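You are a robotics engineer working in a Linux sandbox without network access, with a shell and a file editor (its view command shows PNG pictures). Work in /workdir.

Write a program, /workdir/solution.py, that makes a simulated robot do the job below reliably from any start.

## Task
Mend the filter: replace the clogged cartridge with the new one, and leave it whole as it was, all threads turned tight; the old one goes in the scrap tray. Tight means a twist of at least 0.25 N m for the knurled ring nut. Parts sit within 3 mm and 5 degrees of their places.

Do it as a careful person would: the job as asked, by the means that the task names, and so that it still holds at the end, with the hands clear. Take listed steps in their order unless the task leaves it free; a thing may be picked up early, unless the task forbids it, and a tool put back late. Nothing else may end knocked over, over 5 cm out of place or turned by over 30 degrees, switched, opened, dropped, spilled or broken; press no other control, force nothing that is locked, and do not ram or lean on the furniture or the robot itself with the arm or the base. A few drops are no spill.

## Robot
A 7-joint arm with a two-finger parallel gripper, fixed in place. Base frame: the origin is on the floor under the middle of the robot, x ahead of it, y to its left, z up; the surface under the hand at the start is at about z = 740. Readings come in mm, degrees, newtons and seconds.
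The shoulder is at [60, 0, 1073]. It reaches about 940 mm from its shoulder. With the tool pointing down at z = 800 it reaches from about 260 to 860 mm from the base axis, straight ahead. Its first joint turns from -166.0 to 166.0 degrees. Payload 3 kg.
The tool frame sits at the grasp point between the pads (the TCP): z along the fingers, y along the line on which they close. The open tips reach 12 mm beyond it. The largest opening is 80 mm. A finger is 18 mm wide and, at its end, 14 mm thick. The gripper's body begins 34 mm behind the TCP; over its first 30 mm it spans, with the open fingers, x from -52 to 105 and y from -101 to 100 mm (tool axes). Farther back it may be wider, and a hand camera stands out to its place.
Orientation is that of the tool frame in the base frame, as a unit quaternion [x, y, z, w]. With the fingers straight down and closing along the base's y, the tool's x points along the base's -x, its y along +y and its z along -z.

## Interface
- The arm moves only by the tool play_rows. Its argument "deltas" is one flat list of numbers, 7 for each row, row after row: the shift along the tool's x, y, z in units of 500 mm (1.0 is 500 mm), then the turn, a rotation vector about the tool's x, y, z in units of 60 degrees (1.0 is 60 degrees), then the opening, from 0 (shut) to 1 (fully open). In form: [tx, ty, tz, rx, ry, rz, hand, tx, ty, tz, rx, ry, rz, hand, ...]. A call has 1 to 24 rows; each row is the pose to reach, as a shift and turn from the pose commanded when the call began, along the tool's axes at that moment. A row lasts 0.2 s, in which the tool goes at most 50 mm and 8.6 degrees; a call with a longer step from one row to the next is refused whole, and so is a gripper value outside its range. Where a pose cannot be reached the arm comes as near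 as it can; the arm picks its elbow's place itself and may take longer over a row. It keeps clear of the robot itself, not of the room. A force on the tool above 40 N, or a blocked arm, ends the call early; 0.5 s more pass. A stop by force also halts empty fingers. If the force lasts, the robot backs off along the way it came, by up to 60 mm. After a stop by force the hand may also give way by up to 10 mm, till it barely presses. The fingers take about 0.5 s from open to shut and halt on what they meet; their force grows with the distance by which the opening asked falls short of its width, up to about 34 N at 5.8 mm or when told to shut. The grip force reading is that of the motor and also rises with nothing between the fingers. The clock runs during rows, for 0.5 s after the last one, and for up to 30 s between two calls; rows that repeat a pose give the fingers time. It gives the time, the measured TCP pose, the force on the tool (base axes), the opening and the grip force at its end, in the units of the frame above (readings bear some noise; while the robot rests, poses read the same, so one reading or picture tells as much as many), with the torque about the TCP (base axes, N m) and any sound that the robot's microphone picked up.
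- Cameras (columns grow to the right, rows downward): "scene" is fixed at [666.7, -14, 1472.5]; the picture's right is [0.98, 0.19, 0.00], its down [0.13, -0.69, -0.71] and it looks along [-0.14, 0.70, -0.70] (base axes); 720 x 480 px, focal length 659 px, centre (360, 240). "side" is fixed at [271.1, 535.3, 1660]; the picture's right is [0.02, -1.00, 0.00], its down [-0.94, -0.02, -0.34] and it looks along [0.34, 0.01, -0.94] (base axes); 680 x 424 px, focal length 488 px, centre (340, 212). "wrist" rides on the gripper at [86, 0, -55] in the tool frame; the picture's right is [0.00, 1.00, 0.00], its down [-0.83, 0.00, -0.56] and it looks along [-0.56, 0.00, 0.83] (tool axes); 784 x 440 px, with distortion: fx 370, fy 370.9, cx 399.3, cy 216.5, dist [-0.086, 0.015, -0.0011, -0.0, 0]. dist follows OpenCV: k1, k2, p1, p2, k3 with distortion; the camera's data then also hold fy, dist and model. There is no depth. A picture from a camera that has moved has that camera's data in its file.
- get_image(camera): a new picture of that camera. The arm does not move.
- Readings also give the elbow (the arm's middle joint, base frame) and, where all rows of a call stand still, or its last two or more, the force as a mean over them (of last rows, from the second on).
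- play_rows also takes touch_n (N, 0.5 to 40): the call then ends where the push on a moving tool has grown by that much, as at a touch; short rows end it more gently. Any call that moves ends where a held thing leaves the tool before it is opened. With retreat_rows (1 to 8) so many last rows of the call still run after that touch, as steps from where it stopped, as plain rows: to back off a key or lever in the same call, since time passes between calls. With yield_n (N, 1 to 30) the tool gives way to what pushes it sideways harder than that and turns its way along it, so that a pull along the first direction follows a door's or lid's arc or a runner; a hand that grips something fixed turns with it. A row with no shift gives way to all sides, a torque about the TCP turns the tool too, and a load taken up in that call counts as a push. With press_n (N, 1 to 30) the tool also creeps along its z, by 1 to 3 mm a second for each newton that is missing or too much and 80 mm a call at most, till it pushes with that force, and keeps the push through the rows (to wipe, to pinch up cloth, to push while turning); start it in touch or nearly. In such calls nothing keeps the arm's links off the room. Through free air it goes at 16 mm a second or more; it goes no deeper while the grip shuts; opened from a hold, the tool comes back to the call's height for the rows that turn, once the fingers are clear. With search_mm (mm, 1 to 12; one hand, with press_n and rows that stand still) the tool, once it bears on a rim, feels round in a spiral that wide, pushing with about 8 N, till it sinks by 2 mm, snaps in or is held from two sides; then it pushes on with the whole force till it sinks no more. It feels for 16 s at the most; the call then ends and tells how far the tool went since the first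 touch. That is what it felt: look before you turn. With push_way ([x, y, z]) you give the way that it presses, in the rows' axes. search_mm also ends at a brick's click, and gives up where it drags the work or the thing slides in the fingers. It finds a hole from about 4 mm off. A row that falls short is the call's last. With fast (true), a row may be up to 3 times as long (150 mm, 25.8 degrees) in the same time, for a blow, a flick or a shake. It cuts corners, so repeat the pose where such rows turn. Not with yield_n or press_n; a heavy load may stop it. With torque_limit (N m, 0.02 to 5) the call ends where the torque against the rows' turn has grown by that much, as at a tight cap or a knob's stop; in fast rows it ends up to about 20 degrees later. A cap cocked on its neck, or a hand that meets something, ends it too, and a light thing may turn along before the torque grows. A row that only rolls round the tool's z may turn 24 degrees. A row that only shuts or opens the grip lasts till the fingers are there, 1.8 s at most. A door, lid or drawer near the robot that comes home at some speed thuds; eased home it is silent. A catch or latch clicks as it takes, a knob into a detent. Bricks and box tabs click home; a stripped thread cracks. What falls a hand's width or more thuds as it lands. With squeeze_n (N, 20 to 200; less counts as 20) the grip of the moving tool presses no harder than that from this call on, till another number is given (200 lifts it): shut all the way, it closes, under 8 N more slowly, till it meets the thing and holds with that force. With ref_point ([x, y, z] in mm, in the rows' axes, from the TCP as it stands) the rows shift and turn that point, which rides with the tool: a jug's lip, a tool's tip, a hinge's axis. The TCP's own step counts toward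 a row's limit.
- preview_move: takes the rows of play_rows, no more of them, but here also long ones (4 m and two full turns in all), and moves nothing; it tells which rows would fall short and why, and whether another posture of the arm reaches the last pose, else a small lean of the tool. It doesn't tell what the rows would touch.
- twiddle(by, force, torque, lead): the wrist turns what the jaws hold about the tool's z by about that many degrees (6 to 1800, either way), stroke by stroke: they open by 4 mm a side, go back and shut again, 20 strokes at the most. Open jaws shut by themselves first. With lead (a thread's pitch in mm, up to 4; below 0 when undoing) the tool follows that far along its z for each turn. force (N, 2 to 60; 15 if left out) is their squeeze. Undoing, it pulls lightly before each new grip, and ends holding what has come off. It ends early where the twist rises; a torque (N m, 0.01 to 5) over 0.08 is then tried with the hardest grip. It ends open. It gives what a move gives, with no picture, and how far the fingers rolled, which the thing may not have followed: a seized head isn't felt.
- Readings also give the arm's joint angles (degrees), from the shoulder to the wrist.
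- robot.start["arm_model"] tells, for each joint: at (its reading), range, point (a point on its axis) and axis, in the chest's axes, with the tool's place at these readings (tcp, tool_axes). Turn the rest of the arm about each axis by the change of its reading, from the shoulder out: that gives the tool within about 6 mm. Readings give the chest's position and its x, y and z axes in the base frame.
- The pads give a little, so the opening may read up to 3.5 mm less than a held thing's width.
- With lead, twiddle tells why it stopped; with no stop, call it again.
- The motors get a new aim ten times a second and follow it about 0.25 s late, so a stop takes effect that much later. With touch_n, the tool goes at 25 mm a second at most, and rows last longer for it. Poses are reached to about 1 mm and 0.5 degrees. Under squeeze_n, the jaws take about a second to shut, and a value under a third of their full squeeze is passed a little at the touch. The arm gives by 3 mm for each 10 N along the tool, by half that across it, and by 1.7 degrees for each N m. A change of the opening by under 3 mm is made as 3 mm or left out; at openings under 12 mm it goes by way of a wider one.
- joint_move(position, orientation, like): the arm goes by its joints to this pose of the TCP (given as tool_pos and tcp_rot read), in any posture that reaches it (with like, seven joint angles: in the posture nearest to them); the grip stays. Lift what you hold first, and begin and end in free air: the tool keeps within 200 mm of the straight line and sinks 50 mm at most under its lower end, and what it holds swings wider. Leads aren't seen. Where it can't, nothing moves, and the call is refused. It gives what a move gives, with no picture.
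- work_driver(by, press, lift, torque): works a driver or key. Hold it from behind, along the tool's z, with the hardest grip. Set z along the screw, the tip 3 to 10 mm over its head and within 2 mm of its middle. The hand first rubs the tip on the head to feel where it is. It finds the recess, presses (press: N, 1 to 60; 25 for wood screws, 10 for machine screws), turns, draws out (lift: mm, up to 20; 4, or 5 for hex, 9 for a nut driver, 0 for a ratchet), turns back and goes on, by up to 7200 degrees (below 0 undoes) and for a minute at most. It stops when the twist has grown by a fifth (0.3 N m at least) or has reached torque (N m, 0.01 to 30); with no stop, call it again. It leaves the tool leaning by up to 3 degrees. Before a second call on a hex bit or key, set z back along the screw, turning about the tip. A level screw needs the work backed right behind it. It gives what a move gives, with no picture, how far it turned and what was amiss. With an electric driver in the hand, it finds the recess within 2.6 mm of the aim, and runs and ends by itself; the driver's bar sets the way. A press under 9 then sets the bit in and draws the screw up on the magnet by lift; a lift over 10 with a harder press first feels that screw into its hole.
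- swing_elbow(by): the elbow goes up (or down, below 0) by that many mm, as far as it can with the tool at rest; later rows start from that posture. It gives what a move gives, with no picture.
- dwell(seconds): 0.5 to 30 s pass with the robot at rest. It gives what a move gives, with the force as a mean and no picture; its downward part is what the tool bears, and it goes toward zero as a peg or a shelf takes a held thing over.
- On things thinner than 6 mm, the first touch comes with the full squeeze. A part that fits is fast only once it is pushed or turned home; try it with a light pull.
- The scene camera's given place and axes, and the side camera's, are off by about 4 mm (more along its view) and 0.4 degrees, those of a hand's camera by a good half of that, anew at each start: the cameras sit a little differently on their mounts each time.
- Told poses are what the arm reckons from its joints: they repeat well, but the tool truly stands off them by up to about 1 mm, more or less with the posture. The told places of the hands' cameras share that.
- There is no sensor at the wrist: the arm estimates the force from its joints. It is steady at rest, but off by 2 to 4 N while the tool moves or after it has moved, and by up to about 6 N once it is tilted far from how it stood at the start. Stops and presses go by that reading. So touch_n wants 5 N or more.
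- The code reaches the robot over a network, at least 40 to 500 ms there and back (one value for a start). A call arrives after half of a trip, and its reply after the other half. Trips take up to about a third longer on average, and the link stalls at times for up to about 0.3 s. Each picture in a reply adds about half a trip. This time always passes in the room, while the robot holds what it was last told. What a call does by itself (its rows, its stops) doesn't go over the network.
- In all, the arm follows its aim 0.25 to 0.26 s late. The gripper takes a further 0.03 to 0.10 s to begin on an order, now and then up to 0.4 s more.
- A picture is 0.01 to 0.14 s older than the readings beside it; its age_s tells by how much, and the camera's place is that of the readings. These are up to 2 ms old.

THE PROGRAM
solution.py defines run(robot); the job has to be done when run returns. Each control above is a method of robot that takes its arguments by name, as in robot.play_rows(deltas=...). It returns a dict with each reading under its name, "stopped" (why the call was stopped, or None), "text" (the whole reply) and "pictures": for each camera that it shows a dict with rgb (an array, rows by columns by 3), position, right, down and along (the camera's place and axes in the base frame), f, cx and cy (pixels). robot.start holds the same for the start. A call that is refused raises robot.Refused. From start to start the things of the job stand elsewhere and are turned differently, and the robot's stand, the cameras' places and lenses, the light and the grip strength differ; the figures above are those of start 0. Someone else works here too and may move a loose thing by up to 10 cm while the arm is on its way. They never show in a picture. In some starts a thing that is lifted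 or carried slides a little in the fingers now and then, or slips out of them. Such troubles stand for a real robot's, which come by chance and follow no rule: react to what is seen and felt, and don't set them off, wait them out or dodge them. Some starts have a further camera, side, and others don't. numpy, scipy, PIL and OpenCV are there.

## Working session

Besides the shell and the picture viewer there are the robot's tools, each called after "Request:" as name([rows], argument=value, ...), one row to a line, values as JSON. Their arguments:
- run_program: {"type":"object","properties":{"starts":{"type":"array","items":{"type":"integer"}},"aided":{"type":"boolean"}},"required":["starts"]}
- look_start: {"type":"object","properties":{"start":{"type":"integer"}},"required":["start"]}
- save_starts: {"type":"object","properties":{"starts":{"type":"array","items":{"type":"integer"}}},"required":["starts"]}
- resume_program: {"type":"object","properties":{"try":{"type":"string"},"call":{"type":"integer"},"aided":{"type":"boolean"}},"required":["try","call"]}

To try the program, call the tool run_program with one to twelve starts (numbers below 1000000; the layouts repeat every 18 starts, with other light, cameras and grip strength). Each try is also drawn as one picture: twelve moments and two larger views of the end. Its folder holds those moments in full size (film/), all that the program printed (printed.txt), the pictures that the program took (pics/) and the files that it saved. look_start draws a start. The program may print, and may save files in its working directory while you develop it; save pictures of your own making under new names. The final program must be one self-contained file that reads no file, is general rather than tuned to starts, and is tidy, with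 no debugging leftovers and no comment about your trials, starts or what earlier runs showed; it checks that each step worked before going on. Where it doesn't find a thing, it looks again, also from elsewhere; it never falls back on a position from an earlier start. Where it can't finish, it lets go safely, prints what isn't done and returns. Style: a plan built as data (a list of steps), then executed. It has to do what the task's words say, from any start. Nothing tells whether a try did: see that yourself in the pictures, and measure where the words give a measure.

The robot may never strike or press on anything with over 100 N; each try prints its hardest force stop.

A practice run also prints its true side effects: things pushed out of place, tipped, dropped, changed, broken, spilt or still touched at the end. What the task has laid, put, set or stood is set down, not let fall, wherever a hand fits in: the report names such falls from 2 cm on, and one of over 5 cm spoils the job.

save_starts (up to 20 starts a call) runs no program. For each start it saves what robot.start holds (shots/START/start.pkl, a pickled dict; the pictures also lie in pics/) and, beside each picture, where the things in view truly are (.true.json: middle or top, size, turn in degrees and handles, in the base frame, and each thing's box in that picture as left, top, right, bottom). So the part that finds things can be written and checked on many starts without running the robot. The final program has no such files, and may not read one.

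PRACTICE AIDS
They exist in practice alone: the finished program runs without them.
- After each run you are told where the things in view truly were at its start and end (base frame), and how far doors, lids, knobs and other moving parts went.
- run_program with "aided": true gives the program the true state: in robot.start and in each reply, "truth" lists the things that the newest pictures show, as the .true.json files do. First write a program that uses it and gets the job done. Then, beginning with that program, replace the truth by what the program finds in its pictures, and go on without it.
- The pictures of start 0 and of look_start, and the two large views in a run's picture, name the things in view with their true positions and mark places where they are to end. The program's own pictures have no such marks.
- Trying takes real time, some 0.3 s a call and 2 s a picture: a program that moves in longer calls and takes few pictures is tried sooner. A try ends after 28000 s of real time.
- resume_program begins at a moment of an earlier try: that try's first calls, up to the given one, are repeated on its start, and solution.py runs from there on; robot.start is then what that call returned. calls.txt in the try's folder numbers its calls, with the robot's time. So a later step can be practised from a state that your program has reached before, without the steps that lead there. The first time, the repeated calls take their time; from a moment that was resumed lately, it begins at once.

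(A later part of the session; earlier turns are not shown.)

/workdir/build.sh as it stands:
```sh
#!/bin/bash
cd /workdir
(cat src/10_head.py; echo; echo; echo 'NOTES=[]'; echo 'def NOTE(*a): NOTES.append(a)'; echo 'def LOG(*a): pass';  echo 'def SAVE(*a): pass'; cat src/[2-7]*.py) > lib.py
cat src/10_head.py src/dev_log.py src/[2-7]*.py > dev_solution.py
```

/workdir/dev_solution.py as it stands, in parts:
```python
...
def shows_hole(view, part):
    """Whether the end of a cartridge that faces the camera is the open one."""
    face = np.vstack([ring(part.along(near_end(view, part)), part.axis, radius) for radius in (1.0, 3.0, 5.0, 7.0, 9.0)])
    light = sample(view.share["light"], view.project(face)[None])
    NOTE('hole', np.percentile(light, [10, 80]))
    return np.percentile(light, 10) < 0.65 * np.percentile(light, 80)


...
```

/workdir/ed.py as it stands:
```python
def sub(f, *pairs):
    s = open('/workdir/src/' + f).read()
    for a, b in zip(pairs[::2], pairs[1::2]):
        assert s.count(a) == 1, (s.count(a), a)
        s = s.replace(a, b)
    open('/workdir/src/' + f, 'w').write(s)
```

```bash
cd /workdir; cat src/70_job.py src/dev_drop.py src/dev_log.py
```

```text
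# ---------------------------------------------------------------- the job

NUT_TILT, NUT_OPENING = 55.0, 72.0
ARCS = [(265.0, 70.0), (280.0, 55.0), (265.0, 50.0)]
SLOW_SPAN = 39.0
FIRM_TWIST, LEAST_TWIST = 0.45, 0.35


class Job(Worker):
    """The steps of the repair. Each can be begun again after a trouble."""

    def __init__(self, robot):
        super().__init__(robot)
        self.undone = 0.0
        self.arcs = deque(ARCS)

    def go_high(self, point):
        """Goes over a point, above everything that could be on the bench."""
        arm = self.arm
        height = max(arm.aim[2], ROUGH_BENCH + LOOKOUT)
        arm.move([raised(arm.aim, height - arm.aim[2]), arm.plain([point[0], point[1], height] * np.ones(3))], step=35.0)

    def find_filter(self):
        """Finds the filter in any picture, and makes sure of it from right above."""
        arm, room = self.arm, self.room
        views = self.look_around()
        for sweep in (0.0, -40.0, 40.0, 0.0):
            score, plate = find_whole_filter(views)
            if score > 0.4:
                reach = np.clip(apart(plate.foot, arm.shoulder) - 110.0, 350.0, 650.0)
                self.go_high(arm.shoulder + reach * heading(arm.radial(plate.foot)))
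                views = self.look_around() + views
                plate = refine_filter(views, find_whole_filter(views)[1])
                NOTE('filter', plate.foot.round(1), round(plate.yaw, 1))
                if shows_filter(views[:1], plate):
                    plate.foot[2] = max(plate.foot[2], ROUGH_BENCH)
                    room.filter, room.parts = plate, {"dome": Part("dome", plate.foot + SEAT * UP)}
                    self.see_surroundings(views)
                    return
            self.go_high(arm.shoulder + 430.0 * heading(sweep))
            views += self.look_around()
        raise Trouble("the filter is nowhere to be seen")

    def measure_filter(self):
        """Feels for the height and the axis of the dome, and sets the cameras right by them."""
        arm, room = self.arm, self.room
        self.offsets = {camera: np.zeros(3) for camera in self.offsets}
        arm.set_opening(80.0)
        views = {"wrist": next(self.lookouts())[:1]}
        views.update({camera: self.look(camera) for camera in self.fixed_cameras})
        views["wrist"] += self.look_closely(room.on_axis(SEAT + DOME_HEIGHT - 30.0))
        room.filter = refine_filter(views["wrist"], room.filter)
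        NOTE('refined', room.filter.foot.round(1), room.filter.yaw)
        if not shows_filter(views["wrist"], room.filter):
            self.find_filter()
            raise Trouble("the filter looked different from close by")
        top = self.feel_top(room.on_axis(SEAT + DOME_HEIGHT), 14.0)
        if top is None:
            raise Trouble("the dome is not where it showed")
        room.filter.foot[2] = top - SEAT - DOME_HEIGHT
        for _ in range(3):
            dome = room.parts["dome"] = Part("dome", room.on_axis(SEAT))
            plain = arm.plain(dome.grip_point)
            self.travel(raised(turned(plain, 90.0), 50.0))
            room.filter.foot[:2] = self.pinch_crosswise(dome, turned(plain, 90.0), plain)
            self.open_round(arm.width)
            self.rise()
            NOTE('felt', room.filter.foot.round(2))
            if apart(room.filter.foot, dome.foot) < 2.5:
                break
        else:
            raise Trouble("the dome's axis could not be felt")
        room.parts.update({kind: Part(kind, room.on_axis(SEAT)) for kind in ("dome", "old")})
        self.offsets = {camera: camera_offset(seen, room.filter) for camera, seen in views.items()}
        NOTE('offsets', self.offsets)

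    def find_supplies(self):
        """Makes sure of the tray and the new cartridge before the filter is opened."""
        self.see_surroundings(next(self.lookouts()))
        if self.room.tray is None:
            self.locate_tray()
        if "new" not in self.room.parts:
            self.locate("new")

    # The ring nut. The hand swings on an arc (first yaw, span) on the robot's left of the filter;
    # a swing of 0 is where an undoing stroke begins.

    def nut_pose(self, swing, up=0.0, back=6.0):
        yaw = self.arm.radial(self.room.filter.foot) + self.arcs[0][0] + swing
        height = NUT_TIGHT + 3.0 + max(self.undone, -90.0) / 360.0 * PITCH + up
        return hand_pose(self.room.on_axis(height) - back * heading(yaw), yaw, NUT_TILT)

    @property
    def swing(self):
        return self.arm.aim[3] - self.nut_pose(0.0)[3]

    @property
    def span(self):
        return self.arcs[0][1]

    def swing_rows(self, swing, opening, step=8.0, threading=False):
        """Rows that swing the hand round the dome; while threading, it follows the nut's pitch."""
        angles = np.linspace(self.swing, swing, 1 + max(1, int(np.ceil(abs(swing - self.swing) / step))))[1:]
        return [(self.nut_pose(angle, threading * (angle - self.swing) / 360.0 * PITCH), opening) for angle in angles]

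    @contextmanager
    def at_nut(self):
        """Brings the open fingers round the nut, and takes them away again whatever happens."""
        arm = self.arm
        arm.set_opening(NUT_OPENING)
        arm.raise_elbow()
        for _ in ARCS:
            way = self.way_to(self.nut_pose(0.0, 100.0, 50.0), self.nut_pose(0.0, 25.0, 45.0), self.nut_pose(0.0))
            if way:
                break
            self.arcs.rotate(-1)
        self.travel(self.nut_pose(0.0, 100.0, 50.0), way)
        try:
            arm.move([self.nut_pose(0.0, 25.0, 45.0)], step=20.0)
            arm.resync(0.8)
            arm.move([self.nut_pose(0.0)], touch_n=10.0)
            yield
            self.swing_back(0.0)
        finally:
            fell_short = arm.fell_short
            arm.set_opening(NUT_OPENING)
            arm.follow([self.nut_pose(self.swing, 25.0, 45.0), self.nut_pose(self.swing, 100.0, 50.0)], step=20.0)
            if fell_short:
                self.arcs.rotate(-1)
        arm.raise_elbow()

    def stroke(self, swing, step=8.0, **options):
        """Grips the nut and turns it to a swing. Tells whether it went all the way."""
        arm, start = self.arm, self.swing
        rows = arm.shutting(self.nut_pose(start), 2.0 * NUT_RADIUS)[-4:] + self.swing_rows(swing, 0.0, step, threading=True)
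        whole = arm.play(rows, **options)
        if not 2.0 * NUT_RADIUS - 5.0 < arm.width < 2.0 * NUT_RADIUS + 3.0:
            raise Trouble("the fingers did not get hold of the nut")
        self.undone += self.swing - start
        return whole

    def swing_back(self, swing):
        arm = self.arm
        here = self.nut_pose(self.swing)
        if not arm.play([(here, arm.opening), (here, NUT_OPENING), *self.swing_rows(swing, NUT_OPENING)]):
            raise Trouble("the hand was stopped on its way round the dome")
        arm.resync(0.25)

    def nut_is_free(self):
        """Pulls lightly on the gripped nut, and tells whether it comes along; if so, it is let go."""
        arm, here = self.arm, self.nut_pose(self.swing)
        arm.play([(raised(here, 4.0), 0.0)] * 3)
        free = arm.place[2] - here[2] > 2.5 and arm.force[2] > -5.5
        arm.play([(arm.aim, NUT_OPENING) if free else (here, 0.0)] * 2)
        return free

    def clear_the_swing(self):
        """Moves a cartridge away if it is where the hand swings."""
        room, skin = self.room, hand_skin(NUT_OPENING)
        points = np.vstack([skin @ hand_axes(pose).T + pose[:3] for pose in map(self.nut_pose, np.linspace(0.0, self.span, 8))])
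        for kind, part in list(room.parts.items()):
            if not room.on_filter(part) and part.distance(points).min() < 10.0:
                self.take(self.locate(kind))
                self.set_aside()

    def undo_nut(self):
        with self.at_nut():
            while self.undone < 9 * 360.0:
                if not self.stroke(self.span):
                    raise Trouble("the nut does not turn")
                if self.nut_is_free():
                    NOTE('free', self.undone)
                    return
                self.swing_back(0.0)
        raise Trouble("the nut does not come off its thread")

    def start_thread(self):
        free_at = self.undone
        for _ in range(8):
            self.swing_back(self.span)
            self.stroke(0.0, torque_limit=0.7)
            if not self.nut_is_free():
                return
            self.undone = free_at
        raise Trouble("the nut does not take its thread")

    def holds_twist(self, swing):
        """Twists the nut a degree or two at a time, and tells whether it bears a tight one's torque."""
        arm = self.arm
        self.swing_back(swing)
        idle, rises = [], [0.0, 0.0]
        for _ in range(3):
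            arm.play(self.swing_rows(self.swing - 3.0, NUT_OPENING, 1.5))
            idle.append(arm.twist)
        while len(rises) < 14 and min(rises[-2:]) < FIRM_TWIST:
            self.stroke(self.swing - (1.5 if rises[-1] < FIRM_TWIST else 0.8), 0.75)
            rises.append(arm.twist - np.mean(idle))
        NOTE('TWIST', idle, np.round(rises[2:], 2), round(self.undone))
        return min(rises[-2:]) >= FIRM_TWIST or np.mean(rises[-4:]) >= LEAST_TWIST

    def tighten_nut(self):
        with self.at_nut():
            self.start_thread()
            while True:
                if self.undone < -2 * 360.0:
                    raise Trouble("the nut does not go tight")
                near_seat = self.undone < 250.0
                self.swing_back(SLOW_SPAN if near_seat else self.span)
                whole = self.stroke(0.0, 2.0, torque_limit=0.35) if near_seat else self.stroke(0.0, torque_limit=0.7)
                if (not whole or self.undone < -60.0) and self.holds_twist(SLOW_SPAN) and self.holds_twist(SLOW_SPAN - 7.0):
                    break
        if self.undone > 400.0:
            self.undo_nut()
            self.astray.add("dome")
            self.fit("dome")
            raise Trouble("the nut went tight before it was all the way down")

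    # The parts

    def lift_off_dome(self):
        dome = self.locate("dome")
        if self.room.filter.holds(dome.middle, PLATE, -25.0):
            self.take(dome)
            self.set_aside()
            if self.room.on_filter(self.locate("dome")):
                raise Trouble("the dome is still on the filter")

    def tray_poses(self):
        """Poses for putting the held cartridge in the tray; it leans a little only if the tray is too far for else."""
        spots = [(self.room.tray.world([x, y, TRAY_FLOOR]), (abs(x) + abs(y)) / 3.0) for x, y in product((0.0, 22.0, -22.0), (0.0, 12.0, -12.0))]
        tilt = self.held.upright_tilt if self.held.can_stand else self.held.level_tilt
        return [pose for lean in (0.0, -18.0, 18.0) for pose in self.put_poses(spots, tilt + lean, 1.5)[:6]]

    def scrap_old(self):
        arm, room = self.arm, self.room
        old = self.locate("old")
        if room.in_tray(old.middle):
            return
        too_far = arm.stretch(arm.plain(self.locate_tray().foot + 45.0 * UP)) - MOST_STRETCH
        self.take(old, best_tilt=0.0 if too_far < 0.0 or not old.upright else 25.0 if too_far < 50.0 else 47.0)
        for _ in range(4):
            spot = room.tray.foot
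            pose, way = self.first_reachable(self.tray_poses(), 50.0)
            if pose is None:
                raise Trouble("the hand cannot get at the scrap tray")
            self.travel(pose, way)
            if apart(self.locate_tray().foot, spot) < 10.0 and apart(arm.place, pose) < 5.0:
                self.put_down(pose)
                if room.in_tray(self.locate("old").middle):
                    return
                break
        raise Trouble("the clogged cartridge is not in the tray")

    def lower_onto_filter(self, rim):
        """Brings the held part down on the filter's axis; it first meets its mate at the height rim."""
        arm, room, held = self.arm, self.room, self.held
        seat = room.on_axis(SEAT)
        plain = arm.plain(seat)[3]
        pose = self.resting_pose(seat, np.clip(arm.aim[3], plain - 60.0, plain + 90.0), held.upright_tilt)
        self.travel(raised(pose, room.lowest(pose, self.skin(), 8.0) - pose[2]))
        for height in (25.0, 19.0, 13.0, 8.0):
            if raised(pose, rim - SEAT + height)[2] > arm.aim[2]:
                continue
            if not arm.follow([raised(pose, rim - SEAT + height)], step=4.0, touch_n=6.0):
                break
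            NOTE('off', (held.in_room(arm.place, arm.axes).foot - seat).round(2))
            pose[:2] -= 0.7 * (held.in_room(arm.place, arm.axes).foot - seat)[:2]
        else:
            arm.follow([raised(pose, -5.0)], step=1.5, touch_n=6.0)
        self.check_hold()
        NOTE('lowered', held.kind, 'dz %.1f' % (arm.place[2] - pose[2]))
        if arm.place[2] - pose[2] > 13.0:
            arm.play([(arm.aim, 0.0)] * 2, press_n=8.0, search_mm=4.0)
            arm.trust_reading()
            self.check_hold()
            NOTE('SEARCHED', held.kind, 'dz %.1f' % (arm.place[2] - pose[2]))
        if arm.place[2] - pose[2] > 13.0:
            raise Trouble(f"{NAMES[held.kind]} does not go onto the filter")
        self.release()
        room.parts[held.kind] = Part(held.kind, seat)

    def fit(self, kind):
        """Puts a part on the filter, and feels at its top that it is all the way down."""
        arm, room = self.arm, self.room
        if "old" in room.parts and room.on_filter(room.parts["old"]):
            raise Trouble("the clogged cartridge is still on the filter")
        part = self.locate(kind)
        if not room.on_filter(part):
            self.take_centred(part)
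            self.lower_onto_filter(SPIGOT_TOP if kind == "new" else NECK_TOP)
        part = room.parts[kind]
        top, plain = part.along(part.height), arm.plain(part.grip_point)
        for _ in range(3):
            felt = self.feel_top(top, 10.0)
            NOTE('top', kind, felt and round(felt - top[2], 1))
            if felt is None:
                self.astray.add(kind)
                raise Trouble(f"{NAMES[kind]} is not on the filter")
            if felt - top[2] < 1.8:
                return
            self.travel(raised(turned(plain, 90.0), 60.0))
            self.pinch_crosswise(part, raised(turned(plain, 90.0), felt - top[2]), raised(plain, felt - top[2]))
            self.open_round(arm.width)
            self.rise()
        self.take(part)
        raise Trouble(f"{NAMES[kind]} does not sit all the way down")


@dataclass
class Step:
    """What is to be done, the action for it with its arguments, and whether later steps rest on it."""
    task: str
    action: object
    arguments: tuple = ()
    vital: bool = True


PLAN = [
    Step("find the filter", Job.find_filter),
    Step("measure the filter", Job.measure_filter),
    Step("find the new cartridge and the scrap tray", Job.find_supplies),
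    Step("make room for the hand beside the filter", Job.clear_the_swing),
    Step("undo the ring nut", Job.undo_nut),
    Step("set the dome and its nut aside", Job.lift_off_dome),
    Step("put the clogged cartridge in the scrap tray", Job.scrap_old, vital=False),
    Step("fit the new cartridge", Job.fit, ("new",)),
    Step("put the dome and its nut back", Job.fit, ("dome",)),
    Step("keep room for the hand beside the filter", Job.clear_the_swing, vital=False),
    Step("turn the ring nut tight", Job.tighten_nut),
    Step("make sure that the clogged cartridge is in the scrap tray", Job.scrap_old, vital=False),
    Step("take the hand clear", Job.step_back, vital=False),
]
ATTEMPTS = 5


def attempt(job, step):
    """Tries a step until it works. Gives None, or what went wrong the last time."""
    fault = None
    for _ in range(ATTEMPTS):
        try:
            NOTE('step', step.task)
            step.action(job, *step.arguments)
            return None
        except (Trouble, job.robot.Refused) as trouble:
            fault = trouble
            print(f"Trouble while trying to {step.task}: {trouble}")
            NOTE('trouble', trouble)
        with suppress(Trouble, job.robot.Refused):
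            job.let_go()
    return fault


def run(robot):
    job = Job(robot)
    for number, step in enumerate(PLAN):
        fault = attempt(job, step)
        if fault:
            missed = PLAN[number:] if step.vital else [step]
            print(f"Not done: {'; '.join(each.task for each in missed)} ({fault}).")
            if step.vital:
                return


# ---- practice only: lets parts fall on purpose
_rng = np.random.default_rng(int(sum(map(ord, os.getcwd()))) + SEED)
_state = {'job': None, 'left': 0}
_play = Arm.play
def _slipping_play(self, rows, **options):
    job = _state['job']
    if job and job.held and _state['left'] > 0 and not options and all(o == 0.0 for _, o in rows) and len(rows) >= 3 and _rng.random() < min(0.9, len(rows) / 14.0):
        _state['left'] -= 1
        k = int(_rng.integers(1, min(len(rows), 22)))
        w = min(80.0, self.width + 14.0)
        _play(self, rows[:k] + [(p, w) for p, _ in (rows + rows[-1:] * 2)[k:k + 2]])
        _play(self, [(self.aim, w)] * 3)
        _play(self, [(self.aim, 0.0)] * 3)
        NOTE('DROP', job.held.kind, 'row', k, 'of', len(rows), rows[k][0].round())
        self.reading = dict(self.reading, stopped='injected slip')
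        self.trust_reading()
        return False
    return _play(self, rows, **options)
Arm.play = _slipping_play
ATTEMPTS = 7
def run(robot):
    global _rng
    _rng = np.random.default_rng(int(robot.start['pictures']['wrist']['rgb'].sum()) + SEED)
    job = _state['job'] = Job(robot)
    for number, step in enumerate(PLAN):
        if step.action is Job.tighten_nut and SKIP_TIGHTEN:
            continue
        _state['left'] = DROPS if 5 <= number <= 8 else 0
        fault = attempt(job, step)
        if fault:
            print('Not done', step.task, fault)
            if step.vital:
                return


import pickle, os
_LOGF = open('log.txt', 'w')
def LOG(arm, what, pose, options):
    r = arm.reading
    std = ('time','tool_pos','tcp_rot','wrist_force','ft_torque','width','grip_force','joint angles','elbow','chest position','chest axes',"joints allow a turn about the tool's z of",'mean force')
    extra = [l[:160] for l in r['text'].split('\n') if l.split(':')[0] not in std]
    T = {t['name']: t for t in r.get('truth') or []}
    tt = ' '.join('%s%s/%d/%d' % (k, [int(v) for v in T[n]['centre']], T[n]['yaw'], T[n]['tilt']) for k, n in (('N','new cartridge'),('O','clogged cartridge'),('D','filter dome'),('R','knurled ring nut'),('T','scrap tray')) if n in T)
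    print('%.1f' % r['time'], what, np.round(pose, 1).tolist(), 'd', np.round(np.array(r['tool_pos']) - pose[:3], 1).tolist(), 'F', r['wrist_force'], 'T', r['ft_torque'], 'w', r['width'], 'g', r['grip_force'], 'q', [int(v) for v in r['joint angles']], options or '', tt, extra or '', file=_LOGF, flush=True)
def NOTE(*a):
    print('#', *a, file=_LOGF, flush=True)
    if str(a[0]).isupper() or a[0] in ('travel stopped','via'): print(*a)
_N = [0]
def SAVE(arm, reply, cam, tag):
    _N[0] += 1
    pickle.dump({'pic': reply['pictures'][cam], 'read': {k: v for k, v in arm.reading.items() if k != 'pictures'}, 'truth': reply.get('truth'), 'cam': cam}, open('p%03d_%s_%s.pkl' % (_N[0], tag, cam), 'wb'))
    print('# picture', _N[0], tag, cam, file=_LOGF, flush=True)
def CAMERAS(robot):
    return list(robot.start['pictures']) if len(robot.start.get('pictures') or []) > 1 else ['wrist', 'scene', 'side']
```

```bash
cd /workdir; for r in 39 1 15 44 12 43; do echo "== $r"; grep -E "^# (step|trouble|DROP|take|aside|put|hole|finder leaning|still|lowered|SEARCHED|top|no way)" runs/018_start$r/log.txt | cut -c1-130 | tail -n +6; done
```

```text
== 39
# step set the dome and its nut aside
# take dome [594.1 381.8 843.5 215.6   0. ] 4.0 42.0
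# DROP dome row 4 of 8 [594. 382. 907. 216.   0.]
# trouble injected slip
# step set the dome and its nut aside
# finder leaning 0.95 [591.6 384.6 834.6] [-0.15  0.14  0.98]
# take dome [594.1 381.8 843.5 215.6   0. ] 4.0 42.0
# trouble stopped in row 3: the force on the tool changed by as much as was asked; the commanded pose now lies on the row's line, 
# aside [504.7 287.6 794.  212.9   0. ]
# put dome dz -2.1
# step set the dome and its nut aside
# finder leaning 1.12 [506.1 287.8 781.6] [ 0.02 -0.    1.  ]
# step put the clogged cartridge in the scrap tray
# take old [594.1 381.8 830.5 215.6   0. ] 4.0 30.0
# DROP old row 9 of 15 [481. 454. 846. 217.  -0.]
# trouble injected slip
# step put the clogged cartridge in the scrap tray
# finder leaning 1.25 [498.  442.9 769.5] [-0.04  0.05  1.  ]
# take old [498.  443.7 780.5 135.4   0. ] 4.0 30.0
# still 0.61
# put old dz -0.2
# finder leaning 1.40 [426.7 490.4 771.2] [-0.03 -0.01  1.  ]
# step fit the new cartridge
# finder leaning 1.53 [682.7 276.3 771.8] [-0.07 -0.    1.  ]
# still 0.67
# DROP new row 8 of 14 [635. 334. 876. 204.  -0.]
# trouble injected slip
# step fit the new cartridge
# finder leaning 1.57 [672.8 285.9 771.8] [-0.07 -0.    1.  ]
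# finder leaning 1.50 [673.6 284.9 771.8] [-0.05 -0.03  1.  ]
# still 0.71
# lowered new dz -0.2
# top new 0.0
# step put the dome and its nut back
# finder leaning 1.12 [505.8 287.9 781.6] [ 0.02 -0.    1.  ]
# still 0.37
# lowered dome dz 5.7
# top dome 5.6
# top dome -0.1
# step keep room for the hand beside the filter
# step make sure that the clogged cartridge is in the scrap tray
# finder leaning 1.40 [426.7 490.4 771.6] [-0.03 -0.01  1.  ]
# step take the hand clear
== 1
# take new [539.  -56.7 780.3 173.3   0. ] 4.0 30.0
# still 0.75
# aside [ 5.097e+02 -4.950e+01  7.803e+02  1.737e+02 -3.000e-01]
# put new dz 0.0
# step undo the ring nut
# step set the dome and its nut aside
# take dome [639.7 -50.  843.3 175.1   0. ] 4.0 42.0
# DROP dome row 1 of 8 [640. -50. 878. 175.   0.]
# trouble injected slip
# step set the dome and its nut aside
# finder leaning 1.06 [641.2 -50.4 832.9] [0. 0. 1.]
# take dome [639.7 -50.  843.3 175.1   0. ] 4.0 42.0
# aside [ 5.337e+02 -1.745e+02  7.939e+02  1.748e+02  1.000e-01]
# put dome dz 0.0
# finder leaning 1.17 [ 535.9 -174.8  780.3] [ 0.03 -0.01  1.  ]
# step put the clogged cartridge in the scrap tray
# take old [639.7 -50.  830.3 175.1   0. ] 4.0 30.0
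# DROP old row 12 of 15 [669. 125. 834. 178.   0.]
# trouble injected slip
# step put the clogged cartridge in the scrap tray
# finder leaning 1.37 [697.2 121.2 760. ] [0.99 0.   0.14]
# step fit the new cartridge
# finder leaning 1.57 [509.5 -49.5 771.6] [-0.07  0.01  1.  ]
# still 0.72
# DROP new row 6 of 12 [575. -50. 865. 174.   0.]
# trouble injected slip
# step fit the new cartridge
# finder leaning 1.56 [573.7 -48.9 768.6] [-0.03  0.    1.  ]
# still 0.77
# lowered new dz 0.1
# top new -0.2
# step put the dome and its nut back
# finder leaning 1.17 [ 535.2 -174.8  780.7] [0.02 0.   1.  ]
# still 0.49
# DROP dome row 10 of 17 [ 598. -100.  909.  160.    0.]
# trouble injected slip
# step put the dome and its nut back
# finder leaning 1.17 [ 543.  -102.   769.6] [-1.    0.05 -0.02]
# finder leaning 1.29 [ 544.3 -102.7  769.2] [-1.    0.03 -0.07]
# take dome [ 530.7 -102.8  766.3  179.   -31. ] 1.5 42.0
# still 0.54
# aside [ 511.5 -105.8  791.7  107.5   68.3]
# put dome dz -5.2
# finder leaning 1.14 [511.6 -99.8 781.8] [ 0.03 -0.01  1.  ]
# still 0.47
# lowered dome dz -0.2
# top dome -0.1
# step keep room for the hand beside the filter
# step make sure that the clogged cartridge is in the scrap tray
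# finder leaning 1.42 [697.7 121.4 760. ] [-0.98  0.03 -0.21]
# step take the hand clear
== 15
# step set the dome and its nut aside
# take dome [593.7 523.4 843.2 224.4   0. ] 4.0 42.0
# DROP dome row 4 of 8 [594. 523. 906. 224.   0.]
# trouble injected slip
# step set the dome and its nut aside
# finder leaning 1.04 [595.4 525.7 834. ] [0.04 0.05 1.  ]
# take dome [593.7 523.4 843.2 224.4   0. ] 4.0 42.0
# aside [5.014e+02 4.318e+02 7.933e+02 2.244e+02 1.000e-01]
# put dome dz 0.1
# finder leaning 1.15 [503.1 434.6 782.4] [0.05 0.05 1.  ]
# step put the clogged cartridge in the scrap tray
# take old [593.7 523.4 830.2 149.4  25. ] 4.0 30.0
# DROP old row 2 of 4 [594. 523. 875. 149.  25.]
# trouble injected slip
# step put the clogged cartridge in the scrap tray
# finder leaning 1.24 [593.1 520.7 823.7] [0.26 0.41 0.87]
# take old [593.7 523.4 830.2 149.4  25. ] 4.0 30.0
# no way [491. 685. 834. 373.  25.]
# no way [491. 685. 834. 418.  25.]
# no way [481. 678. 834. 388.  25.]
# no way [501. 692. 834. 387.  25.]
# no way [479. 703. 834. 359.  25.]
# no way [503. 667. 834. 356.  25.]
# no way [484. 680. 832. 388.   7.]
# no way [504. 670. 832. 431.   7.]
# no way [482. 682. 832. 433.   7.]
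# no way [497. 660. 832. 357.   7.]
# no way [487. 684. 832. 373.  43.]
# trouble stopped in row 5: the held thing left the tool; the commanded pose is now the measured one
# step put the clogged cartridge in the scrap tray
# finder leaning 0.87 [281.6 439.8 759. ] [ 1.   -0.07  0.05]
# finder leaning 1.11 [279.2 440.7 756.7] [ 0.98  0.   -0.17]
# take old [277.7 441.1 758.2 177.    0. ] 1.5 30.0
# still 0.8
# put old dz -0.6
# finder leaning 1.43 [489.5 682.7 759.2] [0.91 0.24 0.34]
# step fit the new cartridge
# finder leaning 1.56 [687.8 402.6 773.3] [-0.05 -0.04  1.  ]
# still 0.65
# DROP new row 11 of 14 [606. 508. 885. 213.  -0.]
# trouble injected slip
# step fit the new cartridge
# finder leaning 0.85 [626.6 348.2 755.2] [ 0.99  0.07 -0.12]
# finder leaning 1.63 [625.8 350.  757.1] [ 0.96  0.22 -0.14]
# hole [0.32280466 1.18908997]
# take new [639.5 353.4 762.2 192.    0. ] 1.5 30.0
# still 0.75
# aside [ 6.484e+02  3.143e+02  7.624e+02  1.192e+02 -1.000e-01]
# put new dz -0.1
# finder leaning 1.59 [642.7 326.7 755.6] [ 0.43 -0.89  0.17]
# hole [0.64999894 0.87870646]
# take new [648.9 316.3 758.2 300.  -31. ] 1.5 30.0
# still 0.64
# aside [640.9 327.8 780.3 299.2  58.9]
# put new dz 0.2
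# finder leaning 1.54 [642.7 325.  772.6] [-0.04 -0.03  1.  ]
# still 0.61
# lowered new dz -0.1
# top new -0.2
# step put the dome and its nut back
# finder leaning 1.15 [501.8 434.2 783.2] [0.01 0.03 1.  ]
# still 0.43
# DROP dome row 1 of 3 [502. 433. 826. 224.   0.]
# trouble injected slip
# step put the dome and its nut back
# finder leaning 1.16 [504.1 433.4 782.4] [0. 0. 1.]
# still 0.43
# lowered dome dz 16.4
# SEARCHED dome dz 16.5
# trouble the dome does not go onto the filter
# aside [5.015e+02 4.319e+02 7.933e+02 2.244e+02 2.000e-01]
# put dome dz 17.2
# step put the dome and its nut back
# finder leaning 1.16 [501.3 436.8 783.2] [0.01 0.01 1.  ]
# still 0.44
# lowered dome dz 0.3
# top dome -0.1
# step keep room for the hand beside the filter
# step make sure that the clogged cartridge is in the scrap tray
# finder leaning 1.51 [489.8 683.4 758.8] [0.96 0.27 0.09]
# step take the hand clear
== 44
# step set the dome and its nut aside
# take dome [ 640.6 -199.6  844.   161.     0. ] 4.0 42.0
# aside [ 510.7 -199.6  793.8  156.1    0. ]
# DROP dome row 12 of 15 [ 526. -200.  836.  157.    0.]
# trouble injected slip
# step set the dome and its nut aside
# finder leaning 1.16 [ 540.2 -200.6  778.8] [ 0.03 -0.    1.  ]
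# step put the clogged cartridge in the scrap tray
# take old [ 640.6 -199.6  831.   161.     0. ] 4.0 30.0
# DROP old row 6 of 18 [ 619. -123.  846.  169.   -0.]
# trouble injected slip
# step put the clogged cartridge in the scrap tray
# finder leaning 0.42 [605.4 -24.  753.8] [0.72 0.69 0.  ]
# finder leaning 0.34 [483.5 -83.5 756. ] [0.41 0.68 0.6 ]
# finder leaning 1.56 [469.  -82.2 755.2] [0.99 0.1  0.05]
# take old [469.  -82.2 759.  187.    0. ] 1.5 30.0
# still 0.75
# put old dz 0.1
# finder leaning 1.40 [575.5  41.6 760. ] [0.98 0.1  0.16]
# step fit the new cartridge
# finder leaning 1.57 [ 694.5 -441.3  769.2] [-0.07  0.02  1.  ]
# still 0.66
# DROP new row 2 of 19 [ 687. -405.  816.  145.   -0.]
# trouble injected slip
# step fit the new cartridge
# finder leaning 1.55 [ 737.  -378.4  754.5] [0.75 0.65 0.1 ]
# finder leaning 1.65 [ 732.9 -380.   756.8] [-0.81 -0.57  0.1 ]
# hole [0.06458957 0.88553894]
# take new [ 733.3 -380.3  763.   218.     0. ] 1.5 30.0
# still 0.78
# aside [ 535.4 -374.8  763.2  231.8    0. ]
# put new dz -0.3
# finder leaning 1.55 [ 536.4 -374.2  756.4] [0.6  0.8  0.09]
# hole [0.04933797 0.74835304]
# take new [ 544.3 -364.4  759.   231.    47. ] 1.5 30.0
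# still 0.88
# aside [ 533.8 -376.9  780.7  231.8  -43. ]
# put new dz -0.2
# finder leaning 1.53 [ 535.7 -374.   771.9] [-0.06  0.04  1.  ]
# still 0.68
# lowered new dz 0.0
# top new -0.1
# step put the dome and its nut back
# finder leaning 1.13 [ 539.9 -200.8  779.1] [ 0.07 -0.02  1.  ]
# still 0.53
# DROP dome row 1 of 3 [ 538. -200.  827.  142.    0.]
# trouble injected slip
# step put the dome and its nut back
# finder leaning 1.14 [ 538.3 -202.7  779.5] [ 0.05 -0.01  1.  ]
# still 0.49
# lowered dome dz 5.4
# top dome 5.5
# top dome -0.1
# step keep room for the hand beside the filter
# step make sure that the clogged cartridge is in the scrap tray
# finder leaning 1.40 [574.9  41.3 759.6] [0.96 0.12 0.24]
# step take the hand clear
== 12
# step set the dome and its nut aside
# take dome [558.5 487.8 843.3 224.4   0. ] 4.0 42.0
# DROP dome row 4 of 8 [558. 488. 906. 224.   0.]
# trouble injected slip
# step set the dome and its nut aside
# finder leaning 1.00 [562.9 492.2 833.3] [0.14 0.13 0.98]
# take dome [558.5 487.8 843.3 224.4   0. ] 4.0 42.0
# trouble stopped in row 3: the force on the tool changed by as much as was asked; the commanded pose now lies on the row's line, 
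# aside [ 4.664e+02  3.965e+02  7.940e+02  2.243e+02 -3.000e-01]
# put dome dz -1.4
# step set the dome and its nut aside
# finder leaning 1.09 [469.2 399.9 779.2] [0. 0. 1.]
# step put the clogged cartridge in the scrap tray
# take old [558.5 487.8 830.3 224.4   0. ] 4.0 30.0
# DROP old row 1 of 4 [558. 488. 865. 224.   0.]
# trouble injected slip
# step put the clogged cartridge in the scrap tray
# finder leaning 1.32 [555.7 486.4 819.3] [0.41 0.12 0.91]
# take old [558.5 487.8 830.3 224.4   0. ] 4.0 30.0
# put old dz -0.1
# finder leaning 1.31 [455.2 633.1 768.8] [-0.06 -0.03  1.  ]
# step fit the new cartridge
# finder leaning 1.60 [683.6 607.6 767.8] [-0.09 -0.01  1.  ]
# take new [683.3 608.  780.3 224.3 -31. ] 4.0 30.0
# still 0.72
# aside [589.3 307.2 780.  225.1 -30.8]
# DROP new row 9 of 23 [642. 477. 845. 225. -31.]
# trouble injected slip
# step fit the new cartridge
# finder leaning 1.61 [728.8 523.  755.3] [ 0.05  1.   -0.05]
# finder leaning 1.53 [729.6 522.3 754.9] [ 0.03  1.   -0.09]
# hole [0.03442791 0.83872707]
# take new [728.5 537.  762.3 248.  -31. ] 1.5 30.0
# still 0.71
# aside [612.4 279.7 761.8 117.9 -30.6]
# put new dz -0.1
# finder leaning 1.59 [604.3 293.2 756.4] [ 0.42 -0.89  0.17]
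# hole [0.609152   0.70135396]
# take new [609.4 284.8 758.3 298.  -31. ] 1.5 30.0
# still 0.76
# aside [605.7 292.3 780.  297.9  58.9]
# put new dz -0.8
# finder leaning 1.51 [608.2 289.5 767.4] [-0.07 -0.01  1.  ]
# still 0.71
# lowered new dz -0.5
# top new -0.3
# step put the dome and its nut back
# finder leaning 1.09 [468.4 399.9 780.7] [0. 0. 1.]
# still 0.38
# DROP dome row 1 of 3 [469. 400. 826. 224.   0.]
# trouble injected slip
# step put the dome and its nut back
# finder leaning 1.09 [470.7 399.4 780.7] [0. 0. 1.]
# still 0.38
# lowered dome dz 0.1
# top dome 0.0
# step keep room for the hand beside the filter
# step make sure that the clogged cartridge is in the scrap tray
# finder leaning 1.36 [455.9 632.9 769.6] [-0.07 -0.01  1.  ]
# step take the hand clear
== 43
# step set the dome and its nut aside
# take dome [ 640.1 -149.8  843.5  165.5    0. ] 4.0 42.0
# aside [ 5.102e+02 -1.487e+02  7.939e+02  1.617e+02 -1.000e-01]
# DROP dome row 2 of 15 [ 600. -149.  936.  164.   -0.]
# trouble injected slip
# step set the dome and its nut aside
# finder leaning 0.49 [ 503.4 -153.1  770.4] [0.02 0.07 1.  ]
# finder leaning 0.42 [ 508.5 -153.2  776.8] [0.19 0.   0.98]
# finder leaning 0.43 [ 508.5 -153.3  775.6] [0.17 0.01 0.98]
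# finder leaning 0.38 [ 510.5 -153.   777.5] [0.28 0.   0.96]
# finder leaning 0.42 [ 509.7 -153.   776. ] [0.21 0.01 0.98]
# finder leaning 0.38 [ 511.2 -153.3  776.8] [0.28 0.   0.96]
# finder leaning 0.50 [ 587.8 -380.9  754.8] [-0.99  0.    0.12]
# finder leaning 0.51 [ 589.9 -379.1  756.2] [-0.97  0.02  0.26]
# finder leaning 0.50 [ 589.1 -379.9  756.2] [-0.97  0.    0.26]
# trouble the dome is nowhere to be seen
# step set the dome and its nut aside
# finder leaning 0.50 [ 589.5 -378.6  757. ] [-0.96  0.    0.29]
# finder leaning 0.51 [ 589.3 -379.3  756.6] [-0.97  0.    0.26]
# finder leaning 0.50 [ 589.1 -379.2  757. ] [-0.97  0.    0.26]
# finder leaning 0.43 [ 508.7 -153.2  776.8] [0.19 0.   0.98]
# finder leaning 0.42 [ 509.2 -152.9  776.8] [0.21 0.01 0.98]
# finder leaning 0.37 [ 511.1 -153.3  777.5] [0.28 0.   0.96]
# finder leaning 0.50 [ 589.3 -378.1  757. ] [-0.96  0.03  0.29]
# finder leaning 0.50 [ 588.8 -379.   756.2] [-0.97  0.    0.26]
# finder leaning 0.50 [ 595.6 -384.3  760.4] [0.92 0.2  0.34]
# trouble the dome is nowhere to be seen
# step set the dome and its nut aside
# finder leaning 0.50 [ 587.9 -380.1  755.5] [-0.99  0.    0.16]
# finder leaning 0.51 [ 589.8 -378.2  757. ] [-0.96  0.03  0.28]
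# finder leaning 0.51 [ 588.9 -378.9  756.2] [-0.97  0.    0.26]
# finder leaning 0.43 [ 508.9 -153.2  776.4] [0.19 0.   0.98]
# finder leaning 0.52 [ 501.5 -153.6  773.4] [-0.07  0.01  1.  ]
# finder leaning 0.43 [ 509.6 -153.1  776. ] [0.21 0.01 0.98]
# finder leaning 0.50 [ 587.4 -380.3  755.5] [-0.99  0.    0.14]
# finder leaning 0.51 [ 588.8 -378.9  758.1] [-0.96  0.    0.29]
# finder leaning 0.51 [ 596.9 -382.2  760. ] [0.81 0.2  0.54]
# trouble the dome is nowhere to be seen
# step set the dome and its nut aside
# finder leaning 0.50 [ 598.  -383.3  756.2] [0.9  0.13 0.41]
# finder leaning 0.50 [ 589.2 -381.2  754. ] [-1.    0.    0.05]
# finder leaning 0.50 [ 589.4 -379.   757. ] [-0.96  0.03  0.28]
# finder leaning 0.42 [ 509.4 -153.   776. ] [0.19 0.01 0.98]
# finder leaning 0.38 [ 511.8 -153.8  776.4] [ 0.29 -0.01  0.96]
# finder leaning 0.53 [ 501.7 -153.4  773.4] [-0.07  0.02  1.  ]
# finder leaning 0.50 [ 596.5 -383.2  758.9] [0.93 0.2  0.31]
# finder leaning 0.50 [ 587.8 -380.5  755.1] [-0.99  0.    0.12]
# finder leaning 0.51 [ 596.6 -382.9  758.9] [0.89 0.19 0.42]
# trouble the dome is nowhere to be seen
# step set the dome and its nut aside
# finder leaning 0.50 [ 587.7 -380.1  756.2] [-0.99  0.    0.14]
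# finder leaning 0.51 [ 596.7 -383.1  758.5] [0.88 0.2  0.42]
# finder leaning 0.49 [ 591.  -378.7  757.8] [-0.92  0.02  0.39]
# finder leaning 0.37 [ 510.7 -153.   778.2] [0.28 0.   0.96]
# finder leaning 0.42 [ 509.1 -152.8  776. ] [0.19 0.01 0.98]
# finder leaning 0.43 [ 508.7 -153.3  776.8] [ 0.19 -0.    0.98]
# finder leaning 0.50 [ 587.2 -380.2  756.2] [-0.98  0.    0.17]
# finder leaning 0.50 [ 596.4 -381.7  761.1] [0.78 0.21 0.59]
# finder leaning 0.50 [ 597.5 -383.4  757.4] [0.91 0.13 0.39]
# trouble the dome is nowhere to be seen
# step set the dome and its nut aside
# finder leaning 0.50 [ 589.  -378.6  757. ] [-0.96  0.03  0.28]
# finder leaning 0.52 [ 596.1 -382.8  759.6] [0.85 0.18 0.5 ]
# finder leaning 0.50 [ 589.  -378.5  758.1] [-0.95  0.    0.33]
# finder leaning 0.37 [ 511.8 -153.4  776.8] [0.29 0.   0.96]
# finder leaning 0.53 [ 501.6 -153.5  773.4] [-0.07  0.02  1.  ]
# finder leaning 0.43 [ 509.8 -153.5  775.6] [0.21 0.   0.98]
# finder leaning 0.50 [ 597.1 -382.6  757.8] [0.86 0.18 0.47]
# finder leaning 0.51 [ 588.3 -379.6  756.2] [-0.98  0.    0.19]
# finder leaning 0.51 [ 596.8 -382.2  760. ] [0.83 0.21 0.52]
# trouble the dome is nowhere to be seen
```

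```bash
cd /workdir; python3 - <<'E'
from ed import sub
sub('50_find.py','< 0.65 * np.percentile(light, 80)','< 0.5 * np.percentile(light, 80)')
E
./build.sh && cp dev_solution.py solution.py; grep -n "np.percentile(light, 10)" solution.py; cat ed.py
```

```text
780:    return np.percentile(light, 10) < 0.5 * np.percentile(light, 80)
def sub(f, *pairs):
    s = open('/workdir/src/' + f).read()
    for a, b in zip(pairs[::2], pairs[1::2]):
        assert s.count(a) == 1, (s.count(a), a)
        s = s.replace(a, b)
    open('/workdir/src/' + f, 'w').write(s)
```

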